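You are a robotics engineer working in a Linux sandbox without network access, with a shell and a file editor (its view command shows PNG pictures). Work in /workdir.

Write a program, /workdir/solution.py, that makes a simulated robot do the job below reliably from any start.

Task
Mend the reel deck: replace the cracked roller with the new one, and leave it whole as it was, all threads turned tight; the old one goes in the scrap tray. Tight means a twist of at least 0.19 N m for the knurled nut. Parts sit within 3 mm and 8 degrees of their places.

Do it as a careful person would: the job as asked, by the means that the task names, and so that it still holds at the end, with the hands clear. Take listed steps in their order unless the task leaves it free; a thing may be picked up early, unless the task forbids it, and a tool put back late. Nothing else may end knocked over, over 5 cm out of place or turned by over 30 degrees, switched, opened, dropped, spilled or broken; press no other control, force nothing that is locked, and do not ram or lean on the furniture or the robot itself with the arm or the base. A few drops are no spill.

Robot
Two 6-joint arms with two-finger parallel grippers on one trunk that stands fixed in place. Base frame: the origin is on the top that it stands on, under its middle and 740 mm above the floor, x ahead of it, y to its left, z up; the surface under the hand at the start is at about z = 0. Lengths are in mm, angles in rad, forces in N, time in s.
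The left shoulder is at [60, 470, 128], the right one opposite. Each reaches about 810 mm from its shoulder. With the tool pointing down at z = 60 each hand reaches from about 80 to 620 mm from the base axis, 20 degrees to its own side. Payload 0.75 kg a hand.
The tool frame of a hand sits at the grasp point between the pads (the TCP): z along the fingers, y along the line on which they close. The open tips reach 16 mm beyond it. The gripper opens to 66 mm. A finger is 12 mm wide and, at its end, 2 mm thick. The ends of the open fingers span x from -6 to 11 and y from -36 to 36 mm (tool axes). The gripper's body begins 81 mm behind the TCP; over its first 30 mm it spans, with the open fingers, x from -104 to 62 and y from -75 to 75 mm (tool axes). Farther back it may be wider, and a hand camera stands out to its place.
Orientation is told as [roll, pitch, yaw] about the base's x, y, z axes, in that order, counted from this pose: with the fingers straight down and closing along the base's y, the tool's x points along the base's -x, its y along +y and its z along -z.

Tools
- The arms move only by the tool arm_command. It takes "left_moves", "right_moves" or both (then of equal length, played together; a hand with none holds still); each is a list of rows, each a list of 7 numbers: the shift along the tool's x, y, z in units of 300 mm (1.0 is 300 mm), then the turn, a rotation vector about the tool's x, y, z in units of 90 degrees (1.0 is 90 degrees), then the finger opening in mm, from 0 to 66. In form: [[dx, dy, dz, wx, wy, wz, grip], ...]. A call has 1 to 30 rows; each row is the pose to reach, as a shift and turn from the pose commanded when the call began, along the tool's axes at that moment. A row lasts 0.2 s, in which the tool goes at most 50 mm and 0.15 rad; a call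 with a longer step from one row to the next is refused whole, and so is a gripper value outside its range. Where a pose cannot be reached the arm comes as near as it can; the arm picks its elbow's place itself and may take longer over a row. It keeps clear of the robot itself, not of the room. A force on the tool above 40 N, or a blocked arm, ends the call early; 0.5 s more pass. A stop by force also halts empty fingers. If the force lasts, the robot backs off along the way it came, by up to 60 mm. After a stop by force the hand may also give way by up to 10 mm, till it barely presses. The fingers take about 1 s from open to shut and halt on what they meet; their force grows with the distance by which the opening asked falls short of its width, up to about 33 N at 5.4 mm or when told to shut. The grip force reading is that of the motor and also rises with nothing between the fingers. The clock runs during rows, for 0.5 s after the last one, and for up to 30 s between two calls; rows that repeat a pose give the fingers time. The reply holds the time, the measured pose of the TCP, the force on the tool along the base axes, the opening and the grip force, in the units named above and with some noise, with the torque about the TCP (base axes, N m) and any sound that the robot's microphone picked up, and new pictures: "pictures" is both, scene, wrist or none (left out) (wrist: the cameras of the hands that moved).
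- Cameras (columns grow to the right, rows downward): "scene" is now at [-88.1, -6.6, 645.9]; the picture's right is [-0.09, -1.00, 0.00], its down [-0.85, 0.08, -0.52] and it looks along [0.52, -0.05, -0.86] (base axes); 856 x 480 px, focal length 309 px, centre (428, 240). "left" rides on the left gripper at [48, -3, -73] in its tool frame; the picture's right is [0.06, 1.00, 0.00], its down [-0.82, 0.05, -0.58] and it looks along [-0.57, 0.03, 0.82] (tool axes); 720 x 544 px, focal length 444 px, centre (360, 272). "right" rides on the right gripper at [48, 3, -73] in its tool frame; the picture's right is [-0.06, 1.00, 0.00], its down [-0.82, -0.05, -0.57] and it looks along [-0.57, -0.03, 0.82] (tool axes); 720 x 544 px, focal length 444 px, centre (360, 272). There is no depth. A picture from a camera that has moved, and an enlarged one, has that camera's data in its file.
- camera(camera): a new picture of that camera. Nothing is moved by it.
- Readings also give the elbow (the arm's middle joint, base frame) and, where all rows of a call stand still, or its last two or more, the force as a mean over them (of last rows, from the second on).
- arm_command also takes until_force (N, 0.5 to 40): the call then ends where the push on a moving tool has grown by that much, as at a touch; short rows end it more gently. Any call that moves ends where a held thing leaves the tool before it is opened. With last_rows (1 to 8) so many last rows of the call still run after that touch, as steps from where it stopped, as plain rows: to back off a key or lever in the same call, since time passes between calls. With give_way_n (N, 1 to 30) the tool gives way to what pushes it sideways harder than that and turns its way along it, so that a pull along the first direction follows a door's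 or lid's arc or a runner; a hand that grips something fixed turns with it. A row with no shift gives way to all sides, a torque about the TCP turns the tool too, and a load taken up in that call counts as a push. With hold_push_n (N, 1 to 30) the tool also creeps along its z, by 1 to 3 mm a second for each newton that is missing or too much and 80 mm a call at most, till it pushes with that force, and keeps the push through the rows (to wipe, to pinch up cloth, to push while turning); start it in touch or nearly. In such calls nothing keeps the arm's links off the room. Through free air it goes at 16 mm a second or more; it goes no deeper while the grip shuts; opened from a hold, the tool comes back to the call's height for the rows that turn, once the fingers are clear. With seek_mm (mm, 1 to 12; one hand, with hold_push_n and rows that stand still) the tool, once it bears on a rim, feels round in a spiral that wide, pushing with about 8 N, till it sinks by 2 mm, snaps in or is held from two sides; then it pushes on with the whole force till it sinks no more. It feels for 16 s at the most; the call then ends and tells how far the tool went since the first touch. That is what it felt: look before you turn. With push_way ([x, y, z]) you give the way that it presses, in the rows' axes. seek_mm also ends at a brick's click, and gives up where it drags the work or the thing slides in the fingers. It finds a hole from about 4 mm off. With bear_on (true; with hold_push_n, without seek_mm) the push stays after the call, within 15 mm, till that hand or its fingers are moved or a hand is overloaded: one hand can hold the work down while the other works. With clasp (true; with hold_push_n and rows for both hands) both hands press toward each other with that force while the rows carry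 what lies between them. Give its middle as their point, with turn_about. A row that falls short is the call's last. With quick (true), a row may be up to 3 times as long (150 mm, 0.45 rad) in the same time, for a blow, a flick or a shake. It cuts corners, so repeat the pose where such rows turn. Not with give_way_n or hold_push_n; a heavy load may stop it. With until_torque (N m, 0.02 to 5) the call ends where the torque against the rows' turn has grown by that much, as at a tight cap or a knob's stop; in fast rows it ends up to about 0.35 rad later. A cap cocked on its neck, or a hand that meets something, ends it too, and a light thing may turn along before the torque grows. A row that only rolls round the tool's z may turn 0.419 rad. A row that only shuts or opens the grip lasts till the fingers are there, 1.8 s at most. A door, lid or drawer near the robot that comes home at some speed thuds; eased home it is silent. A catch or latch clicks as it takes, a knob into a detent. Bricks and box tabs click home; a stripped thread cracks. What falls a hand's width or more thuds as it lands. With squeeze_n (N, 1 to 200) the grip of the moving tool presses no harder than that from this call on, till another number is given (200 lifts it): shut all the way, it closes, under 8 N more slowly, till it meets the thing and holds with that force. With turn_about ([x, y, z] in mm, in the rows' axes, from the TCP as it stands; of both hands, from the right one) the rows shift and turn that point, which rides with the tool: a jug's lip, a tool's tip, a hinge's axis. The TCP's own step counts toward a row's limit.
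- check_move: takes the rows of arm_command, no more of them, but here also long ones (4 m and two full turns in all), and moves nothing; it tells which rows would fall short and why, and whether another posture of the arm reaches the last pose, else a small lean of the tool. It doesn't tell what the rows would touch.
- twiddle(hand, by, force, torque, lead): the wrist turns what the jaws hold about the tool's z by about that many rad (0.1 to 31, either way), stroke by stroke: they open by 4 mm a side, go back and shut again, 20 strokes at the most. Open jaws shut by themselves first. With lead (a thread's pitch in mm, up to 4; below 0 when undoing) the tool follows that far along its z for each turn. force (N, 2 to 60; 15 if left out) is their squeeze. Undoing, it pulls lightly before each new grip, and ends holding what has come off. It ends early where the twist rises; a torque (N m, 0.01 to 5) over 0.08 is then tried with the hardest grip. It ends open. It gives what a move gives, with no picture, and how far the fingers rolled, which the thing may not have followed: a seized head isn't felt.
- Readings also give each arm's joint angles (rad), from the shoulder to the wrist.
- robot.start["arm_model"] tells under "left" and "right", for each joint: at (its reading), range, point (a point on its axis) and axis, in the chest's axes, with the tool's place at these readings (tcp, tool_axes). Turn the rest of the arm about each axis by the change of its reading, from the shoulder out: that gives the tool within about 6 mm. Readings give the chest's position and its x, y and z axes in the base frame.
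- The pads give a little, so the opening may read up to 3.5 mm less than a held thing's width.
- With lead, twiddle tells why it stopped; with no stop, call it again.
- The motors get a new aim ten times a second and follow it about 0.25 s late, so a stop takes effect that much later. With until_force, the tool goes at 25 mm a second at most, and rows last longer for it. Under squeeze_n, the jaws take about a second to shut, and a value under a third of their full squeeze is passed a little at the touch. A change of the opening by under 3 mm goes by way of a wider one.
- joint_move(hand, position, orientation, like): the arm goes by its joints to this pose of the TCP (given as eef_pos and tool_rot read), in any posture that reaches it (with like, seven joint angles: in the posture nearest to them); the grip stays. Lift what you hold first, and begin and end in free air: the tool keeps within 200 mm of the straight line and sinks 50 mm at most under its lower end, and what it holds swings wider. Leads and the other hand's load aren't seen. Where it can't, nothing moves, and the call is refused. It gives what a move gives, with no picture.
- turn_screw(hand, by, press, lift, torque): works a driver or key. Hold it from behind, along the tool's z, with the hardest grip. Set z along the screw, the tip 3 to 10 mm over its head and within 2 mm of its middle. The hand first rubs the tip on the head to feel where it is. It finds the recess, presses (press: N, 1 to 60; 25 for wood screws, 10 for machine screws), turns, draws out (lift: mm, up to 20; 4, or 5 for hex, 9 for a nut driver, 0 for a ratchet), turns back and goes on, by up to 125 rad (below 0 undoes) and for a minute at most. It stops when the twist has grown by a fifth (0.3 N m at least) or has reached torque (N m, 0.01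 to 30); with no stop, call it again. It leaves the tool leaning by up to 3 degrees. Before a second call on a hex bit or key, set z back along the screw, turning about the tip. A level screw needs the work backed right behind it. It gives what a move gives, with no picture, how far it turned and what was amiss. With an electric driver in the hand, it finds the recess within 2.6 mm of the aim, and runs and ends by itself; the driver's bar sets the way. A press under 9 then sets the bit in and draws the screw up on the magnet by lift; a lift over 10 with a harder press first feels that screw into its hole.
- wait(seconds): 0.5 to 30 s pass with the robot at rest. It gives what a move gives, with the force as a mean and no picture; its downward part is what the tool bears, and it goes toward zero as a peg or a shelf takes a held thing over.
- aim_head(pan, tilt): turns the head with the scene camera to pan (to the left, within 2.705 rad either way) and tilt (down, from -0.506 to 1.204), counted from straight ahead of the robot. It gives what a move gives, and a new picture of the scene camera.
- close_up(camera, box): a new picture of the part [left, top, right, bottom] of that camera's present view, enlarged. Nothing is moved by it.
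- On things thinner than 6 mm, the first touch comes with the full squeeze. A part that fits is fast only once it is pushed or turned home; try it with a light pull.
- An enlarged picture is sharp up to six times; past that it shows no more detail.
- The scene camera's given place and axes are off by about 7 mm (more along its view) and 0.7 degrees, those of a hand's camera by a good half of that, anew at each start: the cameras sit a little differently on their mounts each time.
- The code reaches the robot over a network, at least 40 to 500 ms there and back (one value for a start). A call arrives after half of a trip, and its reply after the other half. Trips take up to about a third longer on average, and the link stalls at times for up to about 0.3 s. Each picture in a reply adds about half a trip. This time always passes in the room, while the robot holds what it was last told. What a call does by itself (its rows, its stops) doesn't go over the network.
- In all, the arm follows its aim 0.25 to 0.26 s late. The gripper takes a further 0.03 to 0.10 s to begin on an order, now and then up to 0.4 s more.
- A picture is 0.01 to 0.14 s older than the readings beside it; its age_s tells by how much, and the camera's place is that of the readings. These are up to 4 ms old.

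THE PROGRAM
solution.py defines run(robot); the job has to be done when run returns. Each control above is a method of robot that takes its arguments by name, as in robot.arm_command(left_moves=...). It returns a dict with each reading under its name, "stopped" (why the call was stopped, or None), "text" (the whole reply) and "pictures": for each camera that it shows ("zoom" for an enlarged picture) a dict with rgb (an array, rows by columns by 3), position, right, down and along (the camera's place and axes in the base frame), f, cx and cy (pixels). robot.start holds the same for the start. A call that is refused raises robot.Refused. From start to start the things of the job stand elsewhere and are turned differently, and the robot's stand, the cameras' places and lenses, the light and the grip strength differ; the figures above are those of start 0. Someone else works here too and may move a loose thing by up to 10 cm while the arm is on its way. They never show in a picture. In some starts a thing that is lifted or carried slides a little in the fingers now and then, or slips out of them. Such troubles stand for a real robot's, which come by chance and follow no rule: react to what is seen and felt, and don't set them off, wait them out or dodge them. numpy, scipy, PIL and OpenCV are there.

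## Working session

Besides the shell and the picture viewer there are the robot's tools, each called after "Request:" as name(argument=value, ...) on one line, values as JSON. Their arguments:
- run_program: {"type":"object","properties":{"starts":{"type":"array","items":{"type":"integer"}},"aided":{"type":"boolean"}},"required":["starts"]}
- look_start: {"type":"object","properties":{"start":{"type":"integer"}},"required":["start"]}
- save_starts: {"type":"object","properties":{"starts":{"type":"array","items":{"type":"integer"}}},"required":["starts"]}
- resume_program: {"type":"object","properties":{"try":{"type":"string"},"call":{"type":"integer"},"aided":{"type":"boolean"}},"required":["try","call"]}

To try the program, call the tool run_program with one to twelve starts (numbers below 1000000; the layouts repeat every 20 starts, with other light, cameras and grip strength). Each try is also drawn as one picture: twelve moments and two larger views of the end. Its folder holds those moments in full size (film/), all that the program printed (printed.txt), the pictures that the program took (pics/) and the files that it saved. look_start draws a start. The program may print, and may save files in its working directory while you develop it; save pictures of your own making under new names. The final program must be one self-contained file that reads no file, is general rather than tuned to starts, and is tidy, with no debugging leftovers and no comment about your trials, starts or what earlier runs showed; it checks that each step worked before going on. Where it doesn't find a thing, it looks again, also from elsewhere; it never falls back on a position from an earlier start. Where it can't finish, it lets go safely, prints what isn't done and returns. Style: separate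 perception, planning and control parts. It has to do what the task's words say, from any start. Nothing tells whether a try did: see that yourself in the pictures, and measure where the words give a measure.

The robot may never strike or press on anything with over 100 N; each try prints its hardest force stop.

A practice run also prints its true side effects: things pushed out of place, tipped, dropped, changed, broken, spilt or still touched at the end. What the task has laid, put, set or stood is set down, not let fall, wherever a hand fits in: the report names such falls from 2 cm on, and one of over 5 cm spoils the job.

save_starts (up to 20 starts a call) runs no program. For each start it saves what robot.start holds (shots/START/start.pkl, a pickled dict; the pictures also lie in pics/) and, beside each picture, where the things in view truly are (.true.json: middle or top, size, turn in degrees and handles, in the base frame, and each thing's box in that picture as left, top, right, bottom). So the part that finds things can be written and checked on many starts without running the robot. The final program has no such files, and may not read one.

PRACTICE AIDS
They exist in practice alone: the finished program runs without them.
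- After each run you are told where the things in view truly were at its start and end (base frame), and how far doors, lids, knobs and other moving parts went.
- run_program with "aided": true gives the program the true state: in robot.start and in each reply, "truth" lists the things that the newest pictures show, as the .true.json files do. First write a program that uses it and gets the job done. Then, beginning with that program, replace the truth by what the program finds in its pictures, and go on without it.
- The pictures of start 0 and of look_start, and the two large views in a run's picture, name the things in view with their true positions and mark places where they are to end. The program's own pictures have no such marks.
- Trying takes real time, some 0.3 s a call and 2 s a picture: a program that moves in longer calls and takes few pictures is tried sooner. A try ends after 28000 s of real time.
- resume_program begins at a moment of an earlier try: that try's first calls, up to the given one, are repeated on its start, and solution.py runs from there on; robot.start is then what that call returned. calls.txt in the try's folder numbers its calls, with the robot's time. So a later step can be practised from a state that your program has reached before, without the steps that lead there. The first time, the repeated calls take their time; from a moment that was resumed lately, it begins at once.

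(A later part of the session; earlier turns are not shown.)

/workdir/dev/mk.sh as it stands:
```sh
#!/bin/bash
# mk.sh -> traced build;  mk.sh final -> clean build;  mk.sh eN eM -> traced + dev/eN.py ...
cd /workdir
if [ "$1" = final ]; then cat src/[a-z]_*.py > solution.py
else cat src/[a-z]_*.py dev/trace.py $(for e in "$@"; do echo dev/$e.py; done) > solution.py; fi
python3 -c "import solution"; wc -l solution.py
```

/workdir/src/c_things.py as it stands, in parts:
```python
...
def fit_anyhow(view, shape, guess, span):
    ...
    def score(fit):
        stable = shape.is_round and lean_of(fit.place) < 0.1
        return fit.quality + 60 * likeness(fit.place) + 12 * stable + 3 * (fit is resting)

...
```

```bash
cd /workdir && sed -i 's/+ 12 \* stable +/+ 10 * stable +/' src/c_things.py && cat dev/resm.py dev/eR.py | head -60; python3 dev/resm.py 39:56:7:6:7; dev/mk.sh eR
```

```text
# resm.py RUN:START:SNAP:STEP:LAST ... -> dev/eR.py (several resume states in one build, told apart by the hands' readings)
import sys,pickle,base64
A=[]
for a in sys.argv[1:]:
    run,start,k,step,last=map(int,a.split(':')); d=f'/workdir/runs/{run:03d}_start{start}'
    S=pickle.load(open(d+'/snaps.pkl','rb'))[k-1]; S['steps']=(step,last+1); A.append(S)
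    print(f'{run:03d}_start{start}','call',S['call'])
open('/workdir/dev/eR.py','w').write(f'''
import base64
_A=pickle.loads(base64.b64decode({base64.b64encode(pickle.dumps(A))!r}))
_init=Mender.__init__
def _restore(m,robot):
    global _S
    _S=min(_A,key=lambda S:sum(np.linalg.norm(np.subtract(S['readings'][k],robot.start[k])) for k in('left_eef_pos','right_eef_pos','clock') if k in robot.start))
    ST['base']=_S['call']
    Hand.__init__=lambda h,link,side:None
    _init(m,robot); m.link.readings=_S['readings']
    m.deck,m.tray,m.scene_error,m.cover_range,m.undone,m.first_heights=[_S[k] for k in('deck','tray','scene_error','cover_range','undone','first')]
    for p,(a,b,c) in zip(m.parts,_S['parts']): p.place,p.hold,p.lost=a,b,c
    for p,e in zip(m.parts,_S.get('exact',[True]*5)): p.exact=e
    for s,h in m.hands.items():
        h.__dict__.update(_S['hands'][s]); h.link=m.link; h.load=None if h.load is None else m.parts[h.load]
    m.scene=View(m.link.call('camera',camera='scene')['pictures']['scene'])
    m.scene.wood=_S.get('wood',PALE_WOOD)
    for h in m.hands.values(): h.__dict__.setdefault('wood',PALE_WOOD)
    if 'fix' in globals(): fix(m)
Mender.__init__=_restore
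_steps=Mender.steps
def _skip(k,step):
    seen=[]
    def g(*a):
        seen.append(1)
        if k and (k>=_S['steps'][0] or len(seen)>1): step(*a)
    g.__name__=step.__name__
    return g
Mender.steps=lambda m:[(n,_skip(k,s),*a) for k,(n,s,*a) in enumerate(_steps(m))][:_S['steps'][1]]
''')

import base64
_A=pickle.loads(base64.b64decode(b'gASVjRoAAAAAAABdlH2UKIwEY2FsbJRL/IwIcmVhZGluZ3OUfZQojAdzdG9wcGVklE6MBHRleHSUWBgDAABjbG9jazogMzk3LjQKbGVmdF9lZWZfcG9zOiBbMjc1LjcsIDM3MS40LCAyMjYuN10KbGVmdF90b29sX3JvdDogWy0wLjA2MSwgMC4wMTYsIC0wLjU2N10KbGVmdF9mdF9mb3JjZTogWzAuMSwgMC4yLCAwLjBdCmxlZnRfbW9tZW50OiBbMC4wNCwgLTAuMDMsIDAuMDFdCmxlZnRfZ3JpcHBlcl93aWR0aDogMzguOApsZWZ0X2dyaXBwZXJfZm9yY2U6IDAuMQpsZWZ0X2pvaW50IGFuZ2xlczogWzAuMzgsIC0wLjM4NiwgMC4wLCAxLjk2NSwgMC4wNTgsIDEuNTksIC0wLjE4NV0KbGVmdF9lbGJvdzogWzYuMCwgNDkyLjAsIDQyOC4xXQpyaWdodF9lZWZfcG9zOiBbMjM2LjAsIC0xLjgsIDE1Ni4wXQpyaWdodF90b29sX3JvdDogWzAuMDE0LCAtMC4wMzUsIDAuOTI1XQpyaWdodF9mdF9mb3JjZTogWy0wLjMsIC0wLjYsIC03LjFdCnJpZ2h0X21vbWVudDogWzAuMjgsIC0wLjIxLCAtMC4wMV0KcmlnaHRfZ3JpcHBlcl93aWR0aDogNDMuNwpyaWdodF9ncmlwcGVyX2ZvcmNlOiAwLjEKcmlnaHRfam9pbnQgYW5nbGVzOiBbMS4yMSwgMC40ODcsIDAuMCwgMS4xMTcsIDAuMDAzLCAxLjUwMSwgMC4yODNdCnJpZ2h0X2VsYm93OiBbMTI4LjEsIC0yOTAuMCwgMzY1LjBdCnJpZ2h0IGpvaW50cyBhbGxvdyBhIHR1cm4gYWJvdXQgdGhlIHRvb2wncyB6IG9mOiBbMi42MTgsIC0zLjMxNl0KY2hlc3QgcG9zaXRpb246IFstMC4wLCAtMC4xLCAxMjguMF0KY2hlc3QgYXhlczogW1sxLjAsIDAuMCwgMC4wXSwgWzAuMCwgMS4wLCAwLjBdLCBbMC4wLCAwLjAsIDEuMF1dCmhlYWQgcGFuLCB0aWx0OiBbMC4wLCAxLjA4Nl2UjAVjbG9ja5RHQHjWZmZmZmaMDGxlZnRfZWVmX3Bvc5RdlChHQHE7MzMzMzNHQHc2ZmZmZmZHQGxWZmZmZmZljA1sZWZ0X3Rvb2xfcm90lF2UKEe/rztkWhysCEc/kGJN0vGp/Ee/4iTdLxqfvmWMDWxlZnRfZnRfZm9yY2WUXZQoRz+5mZmZmZmaRz/JmZmZmZmaRwAAAAAAAAAAZYwLbGVmdF9tb21lbnSUXZQoRz+keuFHrhR7R7+euFHrhR64Rz+EeuFHrhR7ZYwSbGVmdF9ncmlwcGVyX3dpZHRolEdAQ2ZmZmZmZowSbGVmdF9ncmlwcGVyX2ZvcmNllEc/uZmZmZmZmowRbGVmdF9qb2ludCBhbmdsZXOUXZQoRz/YUeuFHrhSR7/YtDlYEGJORwAAAAAAAAAARz//cKPXCj1xRz+tsi0OVgQZRz/5cKPXCj1xR7/HrhR64UeuZYwKbGVmdF9lbGJvd5RdlChHQBgAAAAAAABHQH7AAAAAAABHQHrBmZmZmZpljA1yaWdodF9lZWZfcG9zlF2UKEdAbYAAAAAAAEe//MzMzMzMzUdAY4AAAAAAAGWMDnJpZ2h0X3Rvb2xfcm90lF2UKEc/jKwIMSbpeUe/oeuFHrhR7Ec/7ZmZmZmZmmWMDnJpZ2h0X2Z0X2ZvcmNllF2UKEe/0zMzMzMzM0e/4zMzMzMzM0fAHGZmZmZmZmWMDHJpZ2h0X21vbWVudJRdlChHP9HrhR64UexHv8rhR64UeuFHv4R64UeuFHtljBNyaWdodF9ncmlwcGVyX3dpZHRolEdARdmZmZmZmowTcmlnaHRfZ3JpcHBlcl9mb3JjZZRHP7mZmZmZmZqMEnJpZ2h0X2pvaW50IGFuZ2xlc5RdlChHP/NcKPXCj1xHP98rAgxJul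5HAAAAAAAAAABHP/HfO2RaHKxHP2iTdLxqfvpHP/gEGJN0vGpHP9IcrAgxJulljAtyaWdodF9lbGJvd5RdlChHQGADMzMzMzNHwHIgAAAAAABHQHbQAAAAAABljC9yaWdodCBqb2ludHMgYWxsb3cgYSB0dXJuIGFib3V0IHRoZSB0b29sJ3MgeiBvZpRdlChHQATxqfvnbItHwAqHKwIMSbpljA5jaGVzdCBwb3NpdGlvbpRdlChHgAAAAAAAAABHv7mZmZmZmZpHQGAAAAAAAABljApjaGVzdCBheGVzlF2UKF2UKEc/8AAAAAAAAEcAAAAAAAAAAEcAAAAAAAAAAGVdlChHAAAAAAAAAABHP/AAAAAAAABHAAAAAAAAAABlXZQoRwAAAAAAAAAARwAAAAAAAAAARz/wAAAAAAAAZWWMDmhlYWQgcGFuLCB0aWx0lF2UKEcAAAAAAAAAAEc/8WBBiTdLx2WMBXRydXRolF2UKH2UKIwEbmFtZZSMCm5ldyByb2xsZXKUjAZjZW50cmWUXZQoR0B0cAAAAAAAR8B2IAAAAAAAR0A0AAAAAAAAZYwEc2l6ZZRdlChHQD4AAAAAAABHQD4AAAAAAABHQDIAAAAAAABljAN5YXeUR0BQQAAAAAAAjAR0aWx0lEsAjApmb290X3RvcF96lF2UKEdAJgAAAAAAAEdAPQAAAAAAAGV1fZQoaDOMCmhlYWQgY292ZXKUaDVdlChHQGCgAAAAAABHwFmAAAAAAABHQCwAAAAAAABlaDddlChHQGcAAAAAAABHQEwAAAAAAABHQDsAAAAAAABlaDlHwFaAAAAAAABoOksAaDtdlChHAAAAAAAAAABHQDsAAAAAAABldX2UKGgzjAtrbnVybGVkIG51dJRoNV2UKEdAd7AAAAAAAEdAQwAAAAAAAEdAUoAAAAAAAGVoN12UKEdAOgAAAAAAAEdAOgAAAAAAAEdANwAAAAAAAGVoOUfAPQAAAAAAAGg6SwBoO12UKEdATwAAAAAAAEdAVUAAAAAAAGV1fZQoaDOMC2tudXJsZWQgbnV0lGg1XZQoR0B3oAAAAAAAR8BYwAAAAAAAR0BSgAAAAAAAZWg3XZQoR0A6AAAAAAAAR0A6AAAAAAAAR0A3AAAAAAAAZWg5R0BXAAAAAAAAaDpLAGg7XZQoR0BPAAAAAAAAR0BVQAAAAAAAZXV9lChoM4wOY3JhY2tlZCByb2xsZXKUaDVdlChHQG3AAAAAAABHwC4AAAAAAABHQDAAAAAAAABlaDddlChHQD4AAAAAAABHQD4AAAAAAABHQDIAAAAAAABlaDlHwF6AAAAAAABoOkuNaDtdlChHwBAAAAAAAABHQEIAAAAAAABldX2UKGgzjBFzY3JhcCB0cmF5IGluc2lkZZSMA3RvcJRdlChHQHzQAAAAAABHQHOAAAAAAABHQBAAAAAAAABlaDddlChHQGOAAAAAAABHQF0AAAAAAABlaDlHwFQAAAAAAAB1fZQoaDOMEnBvcnRhYmxlIHJlZWwgZGVja5RoNV2UKEdAdyAAAAAAAEfAPgAAAAAAAEdASgAAAAAAAGVoN12UKEdAcOAAAAAAAEdAbUAAAAAAAEdAWgAAAAAAAGVoOUfAVoAAAAAAAGg6SwBoO12UKEcAAAAAAAAAAEdAWgAAAAAAAGV1fZQoaDOMCnNjcmFwIHRyYXmUaDVdlChHQHzQAAAAAABHQHOAAAAAAABHQC4AAAAAAABlaDddlChHQGVAAAAAAABHQGBAAAAAAABHQD4AAAAAAABlaDlHwFQAAAAAAABoOksAaDtdlChHAAAAAAAAAABHQD4AAAAAAABldX2UKGgzjAxzcGFyZXMgYm9hcmSUaDVdlChHQHaAAAAAAABHwHTwAAAAAABHQBgAAAAAAABlaDddlChHQHGAAAAAAABHQHNgAAAAAABHQCYAAAAAAABlaDlHwFfAAAAAAABoOksAaDtdlChHAAAAAAAAAABHQCYAAAAAAABldX2UKGgzjBFyZWVsIGRlY2sgbGVhZmxldJRoNV2UKEdAhSgAAAAAAEfAMwAAAAAAAEdAYKAAAAAAAGVoN12UKEdAekAAAAAAAEdAaCAAAAAAAEdAcJAAAAAAAGVoOUfAVgAAAAAAAGg6SwBoO12UKEcAAAAAAAAAAEdAcJAAAAAAAGV1ZXWMBGRlY2uUjBZudW1weS5fY29yZS5tdWx0aWFycmF5lIwMX3JlY29uc3RydWN0lJOUjAVudW1weZSMB25kYXJyYXmUk5RLAIWUQwFilIeUUpQoSwFLBEsEhpRobowFZHR5cGWUk5SMAmY4lImIh5RSlChLA4wBPJROTk5K/////0r/////SwB0lGKJQ4CPaQBh9f/vPxm/tv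JsEmq/AAAAAAAAAAAckXiVOnx3QBm/tvJsEmo/j2kAYfX/7z8AAAAAAAAAAMLLZOIkPkfAAAAAAAAAAAAAAAAAAAAAAAAAAAAAAPA/AAAAAAAAAAAAAAAAAAAAAAAAAAAAAAAAAAAAAAAAAAAAAAAAAADwP5R0lGKMBHRyYXmUaG1ocEsAhZRocoeUUpQoSwFLBEsEhpRoeolDgHaVcbQjg+8/E/rbPkxDxr8AAAAAAAAAAAAAAOAbVH1AE/rbPkxDxj92lXG0I4PvPwAAAAAAAAAAAAAAABHPckAAAAAAAAAAAAAAAAAAAAAAAAAAAAAA8D8AAAAAAAAAAAAAAAAAAAAAAAAAAAAAAAAAAAAAAAAAAAAAAAAAAPA/lHSUYowLc2NlbmVfZXJyb3KUaG1ocEsAhZRocoeUUpQoSwFLBEsEhpRoeolDgBIadwn4/+8/fifqs4MwAj8Xu+T9wJJmP4DU4YT0twZAxXvVGeVgkD4JzghzV//vP5z47gED94m/AMtZDiFbzr8rO/A8NpNmv/rH96L89ok/lK+ofE//7z8AV+biMlUCwAAAAAAAAAAAAAAAAAAAAAAAAAAAAAAAAAAAAAAAAPA/lHSUYowLY292ZXJfcmFuZ2WUaGuMBnNjYWxhcpSTlGh3jAJmOJSJiIeUUpQoSwNoe05OTkr/////Sv////9LAHSUYkMIkvJiFZEH8D+UhpRSlIwGdW5kb25llH2UKIwFcmlnaHSUaI9okkMIAAAAAAAAGECUhpRSlIwEbGVmdJRoj2iSQwgAAAAAAAAYQJSGlFKUdYwFZmlyc3SUfZQoaJ1oj2iSQwhAP9wGFXRXQJSGlFKUaJloj2iSQwhr/RLiWy5XQJSGlFKUdYwFcGFydHOUXZQoaG1ocEsAhZRocoeUUpQoSwFLBEsEhpRoeolDgMOf65JI7u8/77LYxljRsL8mqLdt8R1iv4hyiNhJBHhAiO5w2XHQsD+GDFQqLO7vP49Z8kYjyne/Ms2VLGa0XMDgInKNBjRlP6N0U8qnJHc/xmfhf9f/7z8X/nwO9JpPQAAAAAAAAAAAAAAAAAAAAAAAAAAAAAAAAAAAAAAAAPA/lHSUYmhtaHBLAIWUaHKHlFKUKEsBSwRLBIaUaHqJQ4AdLlv8E/7vv/+6ERjenta+e6a4hBoulj+qbzBmyAb3v8imm8Tx6Ao/SOFfz/j/7z9RAPIxdnJlP+OxT5STRca/GGqBexYulr/fgBNNgXNlP0yQA8wM/u+/8BK3h9oxOUAAAAAAAAAAAAAAAAAAAAAAAAAAAAAAAAAAAAAAAADwP5R0lGKJh5RobWhwSwCFlGhyh5RSlChLAUsESwSGlGh6iUOAx5ucdLjq779cMvcu2UWyvxmBJQ2gz4M/9lJ34wwAeEAfOb2ZOEOyPwQ/WjoM6++/JEOldV8jcr8rX7v2F2o1QGMlQS9faIQ/BkGBfmuHbr/tX7VQif/vP/JdBoBh9k5AAAAAAAAAAAAAAAAAAAAAAAAAAAAAAAAAAAAAAAAA8D+UdJRiaG1ocEsAhZRocoeUUpQoSwFLBEsEhpRoeolDgK1SGTmB/++/sr32Lv/FFL9N3PwkpISGPy34eW1aTPa/VuryDFGOEL+BDe6//f/vP0ye9teo+lc/RRHIfl1Awz+dj6QgsoSGvw4MBTpg91c/KCPA+37/77/CPYjcM/A5QAAAAAAAAAAAAAAAAAAAAAAAAAAAAAAAAAAAAAAAAPA/lHSUYomHlGhtaHBLAIWUaHKHlFKUKEsBSwRLBIaUaHqJQ4CjuKwQyv/vP5TP5xSkvXO/cUQaqRfBdT/bE/W+KithQMFMV5j+4XM/6HUbhbr/7z+MdvJ7tMN6v/HyLj1QbV3Ah52jzOKfdb/aN0Lxj956Py/fTKa1/+8/ZIYs4A0P8z8AAAAAAAAAAAAAAAAAAAAAAAAAAAAAAAAAAAAAAADwP5R0lGJobWhwSwCFlGhyh5RSlChLAUsESwSGlGh6iUOANxmjIAxxRr+tGX7w9v/vv3suOOT8amc/nOXZe4Q17L97KHgF8f/vvxSoW8cdykY/fNDd09pubj8iqtWiCECnv57MsZP9cm6/rIm2/5tlZ78y7bH16P/vv4Z5gat13j1AAAAAAAAAAAAAAAAAAAAAAAAAAAAAAAAAAAAAAAAA8D+UdJRiiYeUaG1ocEsAhZRocoeUUpQoSwFLBEsEhpRoeolDgHLultvj5eE/WrWuqJaG6r9rM5Gt5KJ7P1keYLTGdW5AQRciuaKG6j/QFO/QGebhP6WYvLUL/WU/LskWfruwNcAId+noTJJ4v0T6AaBtwnA/yd6Ztcj/7z/MGPEJMnVYQAAAAAAAAAAAAAAAAAAAAAAAAAAAAAAAAAAAAAAAAPA/lHSUYm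htaHBLAIWUaHKHlFKUKEsBSwRLBIaUaHqJQ4ABosIwH/7vv+an13iSgBC/7g8YgQ/tlb9w4VriWkHcP8dpng0aevY+7MsKt+//7z+S8ieuPyRwvycRacIzYbC/F1qI/hTtlT84vAVbyCNwv/inCOgO/u+/hcAT5Or1NUAAAAAAAAAAAAAAAAAAAAAAAAAAAAAAAAAAAAAAAADwP5R0lGKIh5RobWhwSwCFlGhyh5RSlChLAUsESwSGlGh6iUOARtgp9zcG6j+2YzNg8J7iPwAAAAAAAAAAAAAAQFKqdEC2YzNg8J7iv0bYKfc3Buo/AAAAAAAAAAAAAABA/xV3wAAAAAAAAAAAAAAAAAAAAAAAAAAAAADwPwAAAAAAABRAAAAAAAAAAAAAAAAAAAAAAAAAAAAAAAAAAAAAAAAA8D+UdJRiTomHlGWMBWV4YWN0lF2UKIiIiIiJZYwFaGFuZHOUfZQoaJl9lCiMBHNpZGWUaJmMB29wZW5pbmeUSyyMBGxvYWSUTowFZG91YnSURz/pmZmZmZmajAVtb3VudJRobWhwSwCFlGhyh5RSlChLAUsESwSGlGh6iUOATy9ijrjtr79biy0v1yHqv9tyKs1qXOK/nnGaCLTCSkConRfPA/DvP7pRvTJ4Mam/S5GFK2Suo7+DqFIwd9EaQMVr23263mk/l55j7eFm4r8/PQB07C3qP9W/DVHDOFPAAAAAAAAAAAAAAAAAAAAAAAAAAAAAAAAAAAAAAAAA8D+UdJRijAtlcnJvcl9zaGlmdJRobWhwSwCFlGhyh5RSlChLAUsDhZRoeolDGAArrI7kWR5AOgRDbs2rM8AA9FfAEFjZP5R0lGKMCmVycm9yX3R1cm6UaG1ocEsAhZRocoeUUpQoSwFLA0sDhpRoeolDSOLmorZR8+8/vQcGTwmaqr+c/XgRnVOUP4bVzzbWh6o/Zyj0YsT07z+Ux2gNhYB+P+hdenPnsZS/l3gOn+A9er9yA5ugKP7vP5R0lGKMC3Jlc3RfcmlzaW5nlGhtaHBLAIWUaHKHlFKUKEsBSwaFlGh6iUMwBBjzQWA/aL9446rsZmBjP+Jak/+3TH6/cCuVYAaNVr/0xc89O+ZIv+9kKYRZUGi/lHSUYowMcmVzdF9mYWxsaW5nlGhtaHBLAIWUaHKHlFKUKEsBSwaFlGh6iUMwzt+zrZgeZj8Z2VZH7OCkPxS/Xwd2fok/YJXYbKL8CD+GuTk4NPx5PyBmlkzPgGU/lHSUYowDYWltlGhtaHBLAIWUaHKHlFKUKEsBSwaFlGh6iUMw+PO2bahf8z+jZjxkHovcP2D9wEvzevE/5CfuttICbT+LvpoeiTj4Py0erK5RX9I/lHSUYowJYWltX2tub3dulIh1aJ19lCho62idaOxLJ2jtTmjuR0AIAAAAAAAAaO9obWhwSwCFlGhyh5RSlChLAUsESwSGlGh6iUOAuI19XfwfsD8rYu/MIBXqvzvLwBzmbeK/PfQuHO/9RUD0/2omPO/vP/+hTVJpE6c/jWZaj285pz9bSeVPhiMJwL3MN1pTj4a/u+zYO6Z74r+bPlcluB7qP4adAcs3S1HAAAAAAAAAAAAAAAAAAAAAAAAAAAAAAAAAAAAAAAAA8D+UdJRiaPZobWhwSwCFlGhyh5RSlChLAUsDhZRoeolDGID3A6Ryfw1AXQRjRHsfNsAAdbrYjvHWP5R0lGJo/WhtaHBLAIWUaHKHlFKUKEsBSwNLA4aUaHqJQ0jc8/QBEfnvP+lhX8hwkaM/zxCgAKImj78ZFhQmffejv4cDF4R/7e8/0LCMvoMArL/nuIhiusyKP66VkvQxSKw/n5tuOsry7z+UdJRiagQBAABobWhwSwCFlGhyh5RSlChLAUsGhZRoeolDMH1ikotmkmS/OCDr+VyQcj93o7WpztR2vzPQR+Nr/mC/DMqeVUrJPb8AouAu4kHmvpR0lGJqCwEAAGhtaHBLAIWUaHKHlFKUKEsBSwaFlGh6iUMwawJFv3v7dj8PYTmnDkKlP7C59Ux1NIk/+JztxRXDUz9UaGlCkR52P5T50TkyU24/lHSUYmoSAQAAaG1ocEsAhZRocoeUUpQoSwFLBoWUaHqJQzCCD6C40w/YPyvy9e/Dctm/816hmZxw/z8m+CvlIK2sPw2Qpz37afk/lZ1Rts3Bx7+UdJRiahkBAACIdXWMBXN0ZXBzlEsFSwaGlHVhLg=='))
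_init=Mender.__init__
def _restore(m,robot):
    global _S
    _S=min(_A,key=lambda S:sum(np.linalg.norm(np.subtract(S['readings'][k],robot.start[k])) for k in('left_eef_pos','right_eef_pos','clock') if k in robot.start))
    ST['base']=_S['call']
    Hand.__init__=lambda h,link,side:None
    _init(m,robot); m.link.readings=_S['readings']
    m.deck,m.tray,m.scene_error,m.cover_range,m.undone,m.first_heights=[_S[k] for k in('deck','tray','scene_error','cover_range','undone','first')]
    for p,(a,b,c) in zip(m.parts,_S['parts']): p.place,p.hold,p.lost=a,b,c
    for p,e in zip(m.parts,_S.get('exact',[True]*5)): p.exact=e
    for s,h in m.hands.items():
        h.__dict__.update(_S['hands'][s]); h.link=m.link; h.load=None if h.load is None else m.parts[h.load]
    m.scene=View(m.link.call('camera',camera='scene')['pictures']['scene'])
    m.scene.wood=_S.get('wood',PALE_WOOD)
    for h in m.hands.values(): h.__dict__.setdefault('wood',PALE_WOOD)
    if 'fix' in globals(): fix(m)
Mender.__init__=_restore
_steps=Mender.steps
def _skip(k,step):
    seen=[]
039_start56 call 277
1899 solution.py
```

Request:
resume_program(try="039_start56", call=277, aided=true)

```text
start 56: the program ran to its end; ended at 761 s after 187 calls; force stops 0; side effects: none; picture: runs/040_start56/film.png
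truly, at the start (base frame, mm): new roller middle [329.0, -190.0, 20.0], turned 99.0 degrees; head cover middle [278.0, 20.0, 94.0], turned -90.0 degrees; knurled nut middle [278.0, 95.0, 104.0], turned -90.0 degrees; knurled nut middle [278.0, -55.0, 104.0], turned -90.0 degrees; scrap tray inside top [271.0, 365.0, 4.0], turned -63.0 degrees; portable reel deck middle [320.0, 20.0, 52.0], turned -90.0 degrees; scrap tray middle [271.0, 365.0, 15.0], turned -63.0 degrees; spares board middle [320.0, -292.0, 6.0], turned -86.0 degrees; reel deck leaflet middle [617.0, -89.0, 133.0], turned -89.0 degrees
truly, at the end (base frame, mm): head cover middle [278.0, 19.0, 94.0], turned -90.0 degrees; knurled nut middle [328.0, 88.0, 74.0], turned 30.0 degrees; knurled nut middle [328.0, -49.0, 74.0], turned 144.0 degrees; cracked roller middle [274.0, 374.0, 13.0], turned -80.0 degrees; scrap tray inside top [271.0, 365.0, 4.0], turned -63.0 degrees; portable reel deck middle [320.0, 20.0, 52.0], turned -90.0 degrees; spares board middle [320.0, -292.0, 6.0], turned -86.0 degrees; reel deck leaflet middle [617.0, -89.0, 133.0], turned -89.0 degrees; scrap tray middle [271.0, 365.0, 15.0], turned -63.0 degrees
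```

```bash
cd /workdir && grep "##\|set_down" runs/040_start56/trace.txt | cut -c1-150; cp -r src backup/src_041 && dev/mk.sh final && cp solution.py backup/final_041.py && awk 'length>120' solution.py | wc -l
```

```text
[278 t0] ## Done: find the things.
[278 t0] ## Done: take off the left nut.
[278 t0] ## Done: take off the right nut.
[278 t0] ## Done: take off the cover.
[278 t0] ## Done: stand the nuts up.
[278 t0] ## Done: put the cracked roller in the scrap tray.
[302 t522]   set_down new roller [ 140.35 -114.5 15. ] yaw -2.56
[345 t587]   set_down new roller [156. -60. 0.] yaw 0.78
[415 t692] ## Done: fit the new roller.
[464 t760] ## Done: fit the cover.
1767 solution.py
0
```

Request:
run_program(starts=[1012,1013,1014,1015,1016,1017,1018,1019,1020,1021,1022,1023], aided=false)

```text
start 1012: the program ran to its end; ended at 969 s after 651 calls; force stops 0; side effects: none; picture: runs/041_start1012/film.png
truly, at the start (base frame, mm): new roller middle [349.0, -302.0, 20.0], turned -104.0 degrees; head cover middle [278.0, 20.0, 94.0], turned -90.0 degrees; knurled nut middle [278.0, 95.0, 104.0], turned -90.0 degrees; knurled nut middle [278.0, -55.0, 104.0], turned -90.0 degrees; scrap tray inside top [320.0, 351.0, 4.0], turned -101.0 degrees; portable reel deck middle [320.0, 20.0, 52.0], turned -90.0 degrees; reel deck leaflet middle [571.0, 89.0, 133.0], turned -94.0 degrees; spares board middle [317.0, -325.0, 6.0], turned -97.0 degrees; scrap tray middle [320.0, 351.0, 15.0], turned -101.0 degrees
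truly, at the end (base frame, mm): head cover middle [279.0, 20.0, 93.0], turned -90.0 degrees; knurled nut middle [278.0, 95.0, 104.0], turned 151.0 degrees; knurled nut middle [278.0, -55.0, 104.0], turned 155.0 degrees; cracked roller middle [329.0, 359.0, 13.0], turned -80.0 degrees; scrap tray inside top [321.0, 351.0, 4.0], turned -101.0 degrees; spares board middle [317.0, -325.0, 6.0], turned -97.0 degrees; scrap tray middle [321.0, 351.0, 15.0], turned -101.0 degrees; film viewer plug middle [147.0, -635.0, 215.0], turned 90.0 degrees; film viewer cord middle [164.0, -702.0, 134.0]; film viewer take-up reel middle [262.0, -729.0, 260.0], turned to 0.0 degrees (shut 0.0, open 360.0); portable reel deck middle [320.0, 20.0, 52.0], turned -90.0 degrees; reel deck leaflet middle [571.0, 89.0, 133.0], turned -94.0 degrees
truly, parts that move: film viewer take-up reel turns from 0 (shut) to 360 (open) degrees: 0 at the start, 0 to 0 on the way, 0 at the end
Done: find the things.
Done: take off the left nut.
Done: take off the right nut.
Done: take off the cover.
Done: stand the nuts up.
Done: put the cracked roller in the scrap tray.
the new roller is not where it was seen; trying again
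Done: fit the new roller.
Done: fit the cover.
Done: fit and tighten the right nut.
Done: fit and tighten the left nut.
Done: bring the hands clear.

start 1013: the program ran to its end; ended at 904 s after 629 calls; force stops 0; side effects: none; picture: runs/041_start1013/film.png
truly, at the start (base frame, mm): new roller middle [193.0, -339.0, 20.0], turned -137.0 degrees; head cover middle [278.0, -30.0, 94.0], turned -90.0 degrees; knurled nut middle [278.0, 45.0, 104.0], turned -90.0 degrees; knurled nut middle [278.0, -105.0, 104.0], turned -90.0 degrees; scrap tray inside top [288.0, 300.0, 4.0], turned -95.0 degrees; portable reel deck middle [320.0, -30.0, 52.0], turned -90.0 degrees; spares board middle [293.0, -332.0, 6.0], turned -86.0 degrees; scrap tray middle [288.0, 300.0, 15.0], turned -95.0 degrees; reel deck leaflet middle [620.0, 7.0, 133.0], turned -93.0 degrees
truly, at the end (base frame, mm): head cover middle [278.0, -30.0, 93.0], turned -90.0 degrees; knurled nut middle [278.0, 45.0, 104.0], turned -25.0 degrees; knurled nut middle [278.0, -105.0, 104.0], turned 145.0 degrees; cracked roller middle [293.0, 299.0, 13.0], turned -123.0 degrees; scrap tray inside top [290.0, 298.0, 4.0], turned -95.0 degrees; scrap tray middle [290.0, 298.0, 15.0], turned -95.0 degrees; spares board middle [293.0, -332.0, 6.0], turned -86.0 degrees; portable reel deck middle [320.0, -30.0, 52.0], turned -90.0 degrees; film viewer cord middle [164.0, -752.0, 134.0]
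Done: find the things.
Done: take off the left nut.
Done: take off the right nut.
Done: take off the cover.
Done: stand the nuts up.
Done: put the cracked roller in the scrap tray.
Done: fit the new roller.
Done: fit the cover.
Done: fit and tighten the right nut.
Done: fit and tighten the left nut.
Done: bring the hands clear.

start 1014: the program ran to its end; ended at 1123 s after 648 calls; force stops 0; side effects: none; picture: runs/041_start1014/film.png
truly, at the start (base frame, mm): new roller middle [191.0, -259.0, 20.0], turned 49.0 degrees; head cover middle [278.0, 20.0, 94.0], turned -90.0 degrees; knurled nut middle [278.0, 95.0, 104.0], turned -90.0 degrees; knurled nut middle [278.0, -55.0, 104.0], turned -90.0 degrees; scrap tray inside top [292.0, 355.0, 4.0], turned -59.0 degrees; portable reel deck middle [320.0, 20.0, 52.0], turned -90.0 degrees; spares board middle [276.0, -293.0, 6.0], turned -91.0 degrees; reel deck leaflet middle [573.0, 54.0, 133.0], turned -91.0 degrees; scrap tray middle [292.0, 355.0, 15.0], turned -59.0 degrees
truly, at the end (base frame, mm): head cover middle [278.0, 19.0, 93.0], turned -90.0 degrees; knurled nut middle [278.0, 95.0, 104.0], turned 149.0 degrees; knurled nut middle [278.0, -55.0, 104.0], turned 152.0 degrees; cracked roller middle [291.0, 355.0, 13.0], turned -78.0 degrees; scrap tray inside top [294.0, 354.0, 4.0], turned -59.0 degrees; scrap tray middle [294.0, 354.0, 15.0], turned -59.0 degrees; spares board middle [276.0, -293.0, 6.0], turned -91.0 degrees; portable reel deck middle [320.0, 20.0, 52.0], turned -90.0 degrees; reel deck leaflet middle [573.0, 54.0, 133.0], turned -91.0 degrees
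Done: find the things.
Done: take off the left nut.
Done: take off the right nut.
Done: take off the cover.
Done: stand the nuts up.
Done: put the cracked roller in the scrap tray.
Done: fit the new roller.
Done: fit the cover.
Done: fit and tighten the right nut.
Done: fit and tighten the left nut.
Done: bring the hands clear.

start 1015: the program ran to its end; ended at 1027 s after 666 calls; force stops 0; side effects: none; picture: runs/041_start1015/film.png
truly, at the start (base frame, mm): new roller middle [235.0, -218.0, 20.0], turned 71.0 degrees; head cover middle [328.0, -30.0, 94.0], turned -90.0 degrees; knurled nut middle [328.0, 45.0, 104.0], turned -90.0 degrees; knurled nut middle [328.0, -105.0, 104.0], turned -90.0 degrees; scrap tray inside top [462.0, 261.0, 4.0], turned -88.0 degrees; portable reel deck middle [370.0, -30.0, 52.0], turned -90.0 degrees; spares board middle [344.0, -346.0, 6.0], turned -95.0 degrees; scrap tray middle [462.0, 261.0, 15.0], turned -88.0 degrees
truly, at the end (base frame, mm): head cover middle [329.0, -30.0, 93.0], turned -90.0 degrees; knurled nut middle [328.0, 45.0, 104.0], turned -29.0 degrees; knurled nut middle [328.0, -105.0, 104.0], turned 153.0 degrees; cracked roller middle [465.0, 268.0, 13.0], turned -61.0 degrees; scrap tray inside top [462.0, 261.0, 4.0], turned -88.0 degrees; spares board middle [344.0, -346.0, 6.0], turned -95.0 degrees; scrap tray middle [462.0, 261.0, 15.0], turned -88.0 degrees; portable reel deck middle [370.0, -30.0, 52.0], turned -90.0 degrees; film viewer cord middle [214.0, -752.0, 134.0]
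Done: find the things.
Done: take off the left nut.
Done: take off the right nut.
Done: take off the cover.
Done: stand the nuts up.
Done: put the cracked roller in the scrap tray.
Done: fit the new roller.
Done: fit the cover.
Done: fit and tighten the right nut.
Done: fit and tighten the left nut.
Done: bring the hands clear.

start 1016: the program ran to its end; ended at 1067 s after 595 calls; force stops 0; side effects: none; picture: runs/041_start1016/film.png
truly, at the start (base frame, mm): new roller middle [329.0, -190.0, 20.0], turned 99.0 degrees; head cover middle [278.0, 20.0, 94.0], turned -90.0 degrees; knurled nut middle [278.0, 95.0, 104.0], turned -90.0 degrees; knurled nut middle [278.0, -55.0, 104.0], turned -90.0 degrees; scrap tray inside top [271.0, 365.0, 4.0], turned -63.0 degrees; portable reel deck middle [320.0, 20.0, 52.0], turned -90.0 degrees; scrap tray middle [271.0, 365.0, 15.0], turned -63.0 degrees; spares board middle [320.0, -292.0, 6.0], turned -86.0 degrees; reel deck leaflet middle [617.0, -89.0, 133.0], turned -89.0 degrees
truly, at the end (base frame, mm): head cover middle [278.0, 19.0, 93.0], turned -90.0 degrees; knurled nut middle [278.0, 95.0, 104.0], turned 144.0 degrees; knurled nut middle [278.0, -55.0, 104.0], turned 150.0 degrees; cracked roller middle [274.0, 373.0, 13.0], turned -80.0 degrees; scrap tray inside top [271.0, 365.0, 4.0], turned -63.0 degrees; scrap tray middle [271.0, 365.0, 15.0], turned -63.0 degrees; spares board middle [320.0, -292.0, 6.0], turned -86.0 degrees; film viewer plug middle [147.0, -635.0, 215.0], turned 90.0 degrees; film viewer take-up reel middle [262.0, -729.0, 260.0], turned to 0.0 degrees (shut 0.0, open 360.0); film viewer cord middle [164.0, -702.0, 134.0]; portable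 reel deck middle [320.0, 20.0, 52.0], turned -90.0 degrees; reel deck leaflet middle [617.0, -89.0, 133.0], turned -89.0 degrees
truly, parts that move: film viewer take-up reel turns from 0 (shut) to 360 (open) degrees: 0 at the start, 0 to 0 on the way, 0 at the end
Done: find the things.
Done: take off the left nut.
Done: take off the right nut.
Done: take off the cover.
Done: stand the nuts up.
Done: put the cracked roller in the scrap tray.
Done: fit the new roller.
the cover is not where it was seen; trying again
Done: fit the cover.
Done: fit and tighten the right nut.
Done: fit and tighten the left nut.
Done: bring the hands clear.

start 1017: the program ran to its end; ended at 863 s after 597 calls; force stops 0; side effects: none; picture: runs/041_start1017/film.png
truly, at the start (base frame, mm): new roller middle [323.0, -333.0, 20.0], turned -12.0 degrees; head cover middle [328.0, -30.0, 94.0], turned -90.0 degrees; knurled nut middle [328.0, 45.0, 104.0], turned -90.0 degrees; knurled nut middle [328.0, -105.0, 104.0], turned -90.0 degrees; scrap tray inside top [322.0, 318.0, 4.0], turned -59.0 degrees; portable reel deck middle [370.0, -30.0, 52.0], turned -90.0 degrees; scrap tray middle [322.0, 318.0, 15.0], turned -59.0 degrees; spares board middle [373.0, -340.0, 6.0], turned -85.0 degrees; reel deck leaflet middle [664.0, 52.0, 133.0], turned -94.0 degrees
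truly, at the end (base frame, mm): head cover middle [328.0, -30.0, 93.0], turned -90.0 degrees; knurled nut middle [328.0, 45.0, 104.0], turned -85.0 degrees; knurled nut middle [328.0, -105.0, 104.0], turned 159.0 degrees; cracked roller middle [324.0, 322.0, 13.0], turned -58.0 degrees; scrap tray inside top [323.0, 317.0, 4.0], turned -59.0 degrees; scrap tray middle [323.0, 317.0, 15.0], turned -59.0 degrees; spares board middle [373.0, -340.0, 6.0], turned -85.0 degrees; film viewer plug middle [197.0, -685.0, 215.0], turned 90.0 degrees; portable reel deck middle [370.0, -30.0, 52.0], turned -90.0 degrees; film viewer cord middle [214.0, -752.0, 134.0]; film viewer take-up reel middle [312.0, -779.0, 260.0], turned to 0.0 degrees (shut 0.0, open 360.0)
truly, parts that move: film viewer take-up reel turns from 0 (shut) to 360 (open) degrees: 0 at the start, 0 to 0 on the way, 0 at the end
Done: find the things.
Done: take off the left nut.
Done: take off the right nut.
Done: take off the cover.
Done: stand the nuts up.
Done: put the cracked roller in the scrap tray.
Done: fit the new roller.
Done: fit the cover.
Done: fit and tighten the right nut.
Done: fit and tighten the left nut.
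Done: bring the hands clear.

start 1018: the program ran to its end; ended at 980 s after 675 calls; force stops 0; side effects: none; picture: runs/041_start1018/film.png
truly, at the start (base frame, mm): new roller middle [229.0, -231.0, 20.0], turned 1.0 degrees; head cover middle [328.0, -30.0, 94.0], turned -90.0 degrees; knurled nut middle [328.0, 45.0, 104.0], turned -90.0 degrees; knurled nut middle [328.0, -105.0, 104.0], turned -90.0 degrees; scrap tray inside top [407.0, 300.0, 4.0], turned -85.0 degrees; portable reel deck middle [370.0, -30.0, 52.0], turned -90.0 degrees; spares board middle [338.0, -349.0, 6.0], turned -79.0 degrees; scrap tray middle [407.0, 300.0, 15.0], turned -85.0 degrees; reel deck leaflet middle [659.0, 7.0, 133.0], turned -91.0 degrees
truly, at the end (base frame, mm): head cover middle [328.0, -31.0, 93.0], turned -90.0 degrees; knurled nut middle [328.0, 45.0, 104.0], turned -25.0 degrees; knurled nut middle [328.0, -105.0, 104.0], turned 159.0 degrees; cracked roller middle [412.0, 303.0, 13.0], turned -57.0 degrees; scrap tray inside top [408.0, 300.0, 4.0], turned -85.0 degrees; spares board middle [338.0, -349.0, 6.0], turned -79.0 degrees; scrap tray middle [408.0, 300.0, 15.0], turned -85.0 degrees; portable reel deck middle [370.0, -30.0, 52.0], turned -90.0 degrees; film viewer cord middle [214.0, -752.0, 134.0]
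Done: find the things.
Done: take off the left nut.
Done: take off the right nut.
Done: take off the cover.
Done: stand the nuts up.
Done: put the cracked roller in the scrap tray.
Done: fit the new roller.
the cover slipped out of the fingers; trying again
Done: fit the cover.
Done: fit and tighten the right nut.
Done: fit and tighten the left nut.
Done: bring the hands clear.

start 1019: the program ran to its end; ended at 887 s after 606 calls; force stops 0; side effects: none; picture: runs/041_start1019/film.png
truly, at the start (base frame, mm): new roller middle [281.0, -373.0, 20.0], turned -95.0 degrees; head cover middle [328.0, -30.0, 94.0], turned -90.0 degrees; knurled nut middle [328.0, 45.0, 104.0], turned -90.0 degrees; knurled nut middle [328.0, -105.0, 104.0], turned -90.0 degrees; scrap tray inside top [405.0, 296.0, 4.0], turned -60.0 degrees; portable reel deck middle [370.0, -30.0, 52.0], turned -90.0 degrees; scrap tray middle [405.0, 296.0, 15.0], turned -60.0 degrees; spares board middle [354.0, -379.0, 6.0], turned -77.0 degrees; reel deck leaflet middle [642.0, 33.0, 133.0], turned -85.0 degrees
truly, at the end (base frame, mm): head cover middle [329.0, -30.0, 93.0], turned -90.0 degrees; knurled nut middle [328.0, 45.0, 104.0], turned -29.0 degrees; knurled nut middle [328.0, -105.0, 104.0], turned 159.0 degrees; cracked roller middle [404.0, 298.0, 13.0], turned -69.0 degrees; scrap tray inside top [406.0, 296.0, 4.0], turned -60.0 degrees; spares board middle [354.0, -379.0, 6.0], turned -77.0 degrees; scrap tray middle [406.0, 296.0, 15.0], turned -60.0 degrees; portable reel deck middle [370.0, -30.0, 52.0], turned -90.0 degrees
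Done: find the things.
Done: take off the left nut.
Done: take off the right nut.
Done: take off the cover.
Done: stand the nuts up.
Done: put the cracked roller in the scrap tray.
Done: fit the new roller.
Done: fit the cover.
Done: fit and tighten the right nut.
Done: fit and tighten the left nut.
Done: bring the hands clear.

start 1020: the program ran to its end; ended at 968 s after 663 calls; force stops 0; side effects: none; picture: runs/041_start1020/film.png
truly, at the start (base frame, mm): new roller middle [395.0, -323.0, 20.0], turned -61.0 degrees; head cover middle [328.0, -30.0, 94.0], turned -90.0 degrees; knurled nut middle [328.0, 45.0, 104.0], turned -90.0 degrees; knurled nut middle [328.0, -105.0, 104.0], turned -90.0 degrees; scrap tray inside top [321.0, 264.0, 4.0], turned -70.0 degrees; portable reel deck middle [370.0, -30.0, 52.0], turned -90.0 degrees; scrap tray middle [321.0, 264.0, 15.0], turned -70.0 degrees; spares board middle [370.0, -383.0, 6.0], turned -96.0 degrees; reel deck leaflet middle [655.0, -11.0, 133.0], turned -91.0 degrees
truly, at the end (base frame, mm): head cover middle [328.0, -30.0, 93.0], turned -90.0 degrees; knurled nut middle [328.0, 45.0, 104.0], turned -82.0 degrees; knurled nut middle [328.0, -105.0, 104.0], turned 154.0 degrees; cracked roller middle [322.0, 270.0, 13.0], turned -91.0 degrees; scrap tray inside top [321.0, 264.0, 4.0], turned -70.0 degrees; spares board middle [370.0, -383.0, 6.0], turned -96.0 degrees; scrap tray middle [321.0, 264.0, 15.0], turned -70.0 degrees; portable reel deck middle [370.0, -30.0, 52.0], turned -90.0 degrees
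Done: find the things.
Done: take off the left nut.
Done: take off the right nut.
Done: take off the cover.
Done: stand the nuts up.
Done: put the cracked roller in the scrap tray.
Done: fit the new roller.
the cover is not where it was seen; trying again
Done: fit the cover.
Done: fit and tighten the right nut.
Done: fit and tighten the left nut.
Done: bring the hands clear.

start 1021: the program ran to its end; ended at 878 s after 621 calls; force stops 0; side effects: none; picture: runs/041_start1021/film.png
truly, at the start (base frame, mm): new roller middle [362.0, -173.0, 20.0], turned -120.0 degrees; head cover middle [328.0, 20.0, 94.0], turned -90.0 degrees; knurled nut middle [328.0, 95.0, 104.0], turned -90.0 degrees; knurled nut middle [328.0, -55.0, 104.0], turned -90.0 degrees; scrap tray inside top [405.0, 362.0, 4.0], turned -100.0 degrees; portable reel deck middle [370.0, 20.0, 52.0], turned -90.0 degrees; spares board middle [359.0, -292.0, 6.0], turned -82.0 degrees; scrap tray middle [405.0, 362.0, 15.0], turned -100.0 degrees; reel deck leaflet middle [645.0, 98.0, 133.0], turned -88.0 degrees
truly, at the end (base frame, mm): head cover middle [328.0, 20.0, 93.0], turned -90.0 degrees; knurled nut middle [328.0, 95.0, 104.0], turned -28.0 degrees; knurled nut middle [328.0, -55.0, 104.0], turned 152.0 degrees; cracked roller middle [406.0, 364.0, 13.0], turned -77.0 degrees; scrap tray inside top [405.0, 362.0, 4.0], turned -100.0 degrees; spares board middle [359.0, -292.0, 6.0], turned -82.0 degrees; scrap tray middle [405.0, 362.0, 15.0], turned -100.0 degrees; film viewer plug middle [197.0, -635.0, 215.0], turned 90.0 degrees; film viewer cord middle [214.0, -702.0, 134.0]; film viewer take-up reel middle [312.0, -729.0, 260.0], turned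 to 0.0 degrees (shut 0.0, open 360.0); portable reel deck middle [370.0, 20.0, 52.0], turned -90.0 degrees
truly, parts that move: film viewer take-up reel turns from 0 (shut) to 360 (open) degrees: 0 at the start, 0 to 0 on the way, 0 at the end
Done: find the things.
Done: take off the left nut.
Done: take off the right nut.
Done: take off the cover.
Done: stand the nuts up.
Done: put the cracked roller in the scrap tray.
Done: fit the new roller.
Done: fit the cover.
Done: fit and tighten the right nut.
Done: fit and tighten the left nut.
Done: bring the hands clear.

start 1022: the program ran to its end; ended at 1183 s after 636 calls; force stops 0; side effects: none; picture: runs/041_start1022/film.png
truly, at the start (base frame, mm): new roller middle [327.0, -354.0, 20.0], turned 65.0 degrees; head cover middle [328.0, -30.0, 94.0], turned -90.0 degrees; knurled nut middle [328.0, 45.0, 104.0], turned -90.0 degrees; knurled nut middle [328.0, -105.0, 104.0], turned -90.0 degrees; scrap tray inside top [461.0, 312.0, 4.0], turned -80.0 degrees; portable reel deck middle [370.0, -30.0, 52.0], turned -90.0 degrees; spares board middle [360.0, -335.0, 6.0], turned -95.0 degrees; scrap tray middle [461.0, 312.0, 15.0], turned -80.0 degrees; reel deck leaflet middle [677.0, -19.0, 133.0], turned -88.0 degrees
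truly, at the end (base frame, mm): head cover middle [329.0, -31.0, 93.0], turned -90.0 degrees; knurled nut middle [328.0, 45.0, 104.0], turned -28.0 degrees; knurled nut middle [328.0, -105.0, 104.0], turned 157.0 degrees; cracked roller middle [466.0, 321.0, 13.0], turned -131.0 degrees; scrap tray inside top [464.0, 313.0, 4.0], turned -80.0 degrees; spares board middle [360.0, -335.0, 6.0], turned -95.0 degrees; scrap tray middle [464.0, 313.0, 15.0], turned -80.0 degrees; portable reel deck middle [370.0, -30.0, 52.0], turned -90.0 degrees; film viewer cord middle [214.0, -752.0, 134.0]
Done: find the things.
Done: take off the left nut.
Done: take off the right nut.
Done: take off the cover.
Done: stand the nuts up.
the cracked roller is not where it was seen; trying again
Done: put the cracked roller in the scrap tray.
Done: fit the new roller.
Done: fit the cover.
Done: fit and tighten the right nut.
Done: fit and tighten the left nut.
Done: bring the hands clear.

start 1023: the program ran to its end; ended at 1116 s after 632 calls; force stops 0; side effects: none; picture: runs/041_start1023/film.png
truly, at the start (base frame, mm): new roller middle [231.0, -276.0, 20.0], turned -26.0 degrees; head cover middle [328.0, 20.0, 94.0], turned -90.0 degrees; knurled nut middle [328.0, 95.0, 104.0], turned -90.0 degrees; knurled nut middle [328.0, -55.0, 104.0], turned -90.0 degrees; scrap tray inside top [437.0, 302.0, 4.0], turned -76.0 degrees; portable reel deck middle [370.0, 20.0, 52.0], turned -90.0 degrees; spares board middle [328.0, -284.0, 6.0], turned -86.0 degrees; scrap tray middle [437.0, 302.0, 15.0], turned -76.0 degrees; reel deck leaflet middle [662.0, -12.0, 133.0], turned -95.0 degrees
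truly, at the end (base frame, mm): head cover middle [328.0, 20.0, 93.0], turned -90.0 degrees; knurled nut middle [328.0, 95.0, 104.0], turned 148.0 degrees; knurled nut middle [328.0, -55.0, 104.0], turned 125.0 degrees; cracked roller middle [446.0, 309.0, 13.0], turned -80.0 degrees; scrap tray inside top [439.0, 302.0, 4.0], turned -76.0 degrees; spares board middle [328.0, -284.0, 6.0], turned -86.0 degrees; scrap tray middle [439.0, 302.0, 15.0], turned -76.0 degrees; film viewer plug middle [197.0, -635.0, 215.0], turned 90.0 degrees; film viewer cord middle [214.0, -702.0, 134.0]; film viewer take-up reel middle [312.0, -729.0, 260.0], turned to 0.0 degrees (shut 0.0, open 360.0); portable reel deck middle [370.0, 20.0, 52.0], turned -90.0 degrees
truly, parts that move: film viewer take-up reel turns from 0 (shut) to 360 (open) degrees: 0 at the start, 0 to 0 on the way, 0 at the end
Done: find the things.
Done: take off the left nut.
Done: take off the right nut.
Done: take off the cover.
Done: stand the nuts up.
Done: put the cracked roller in the scrap tray.
Done: fit the new roller.
Done: fit the cover.
Done: fit and tighten the right nut.
Done: fit and tighten the left nut.
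Done: bring the hands clear.
```

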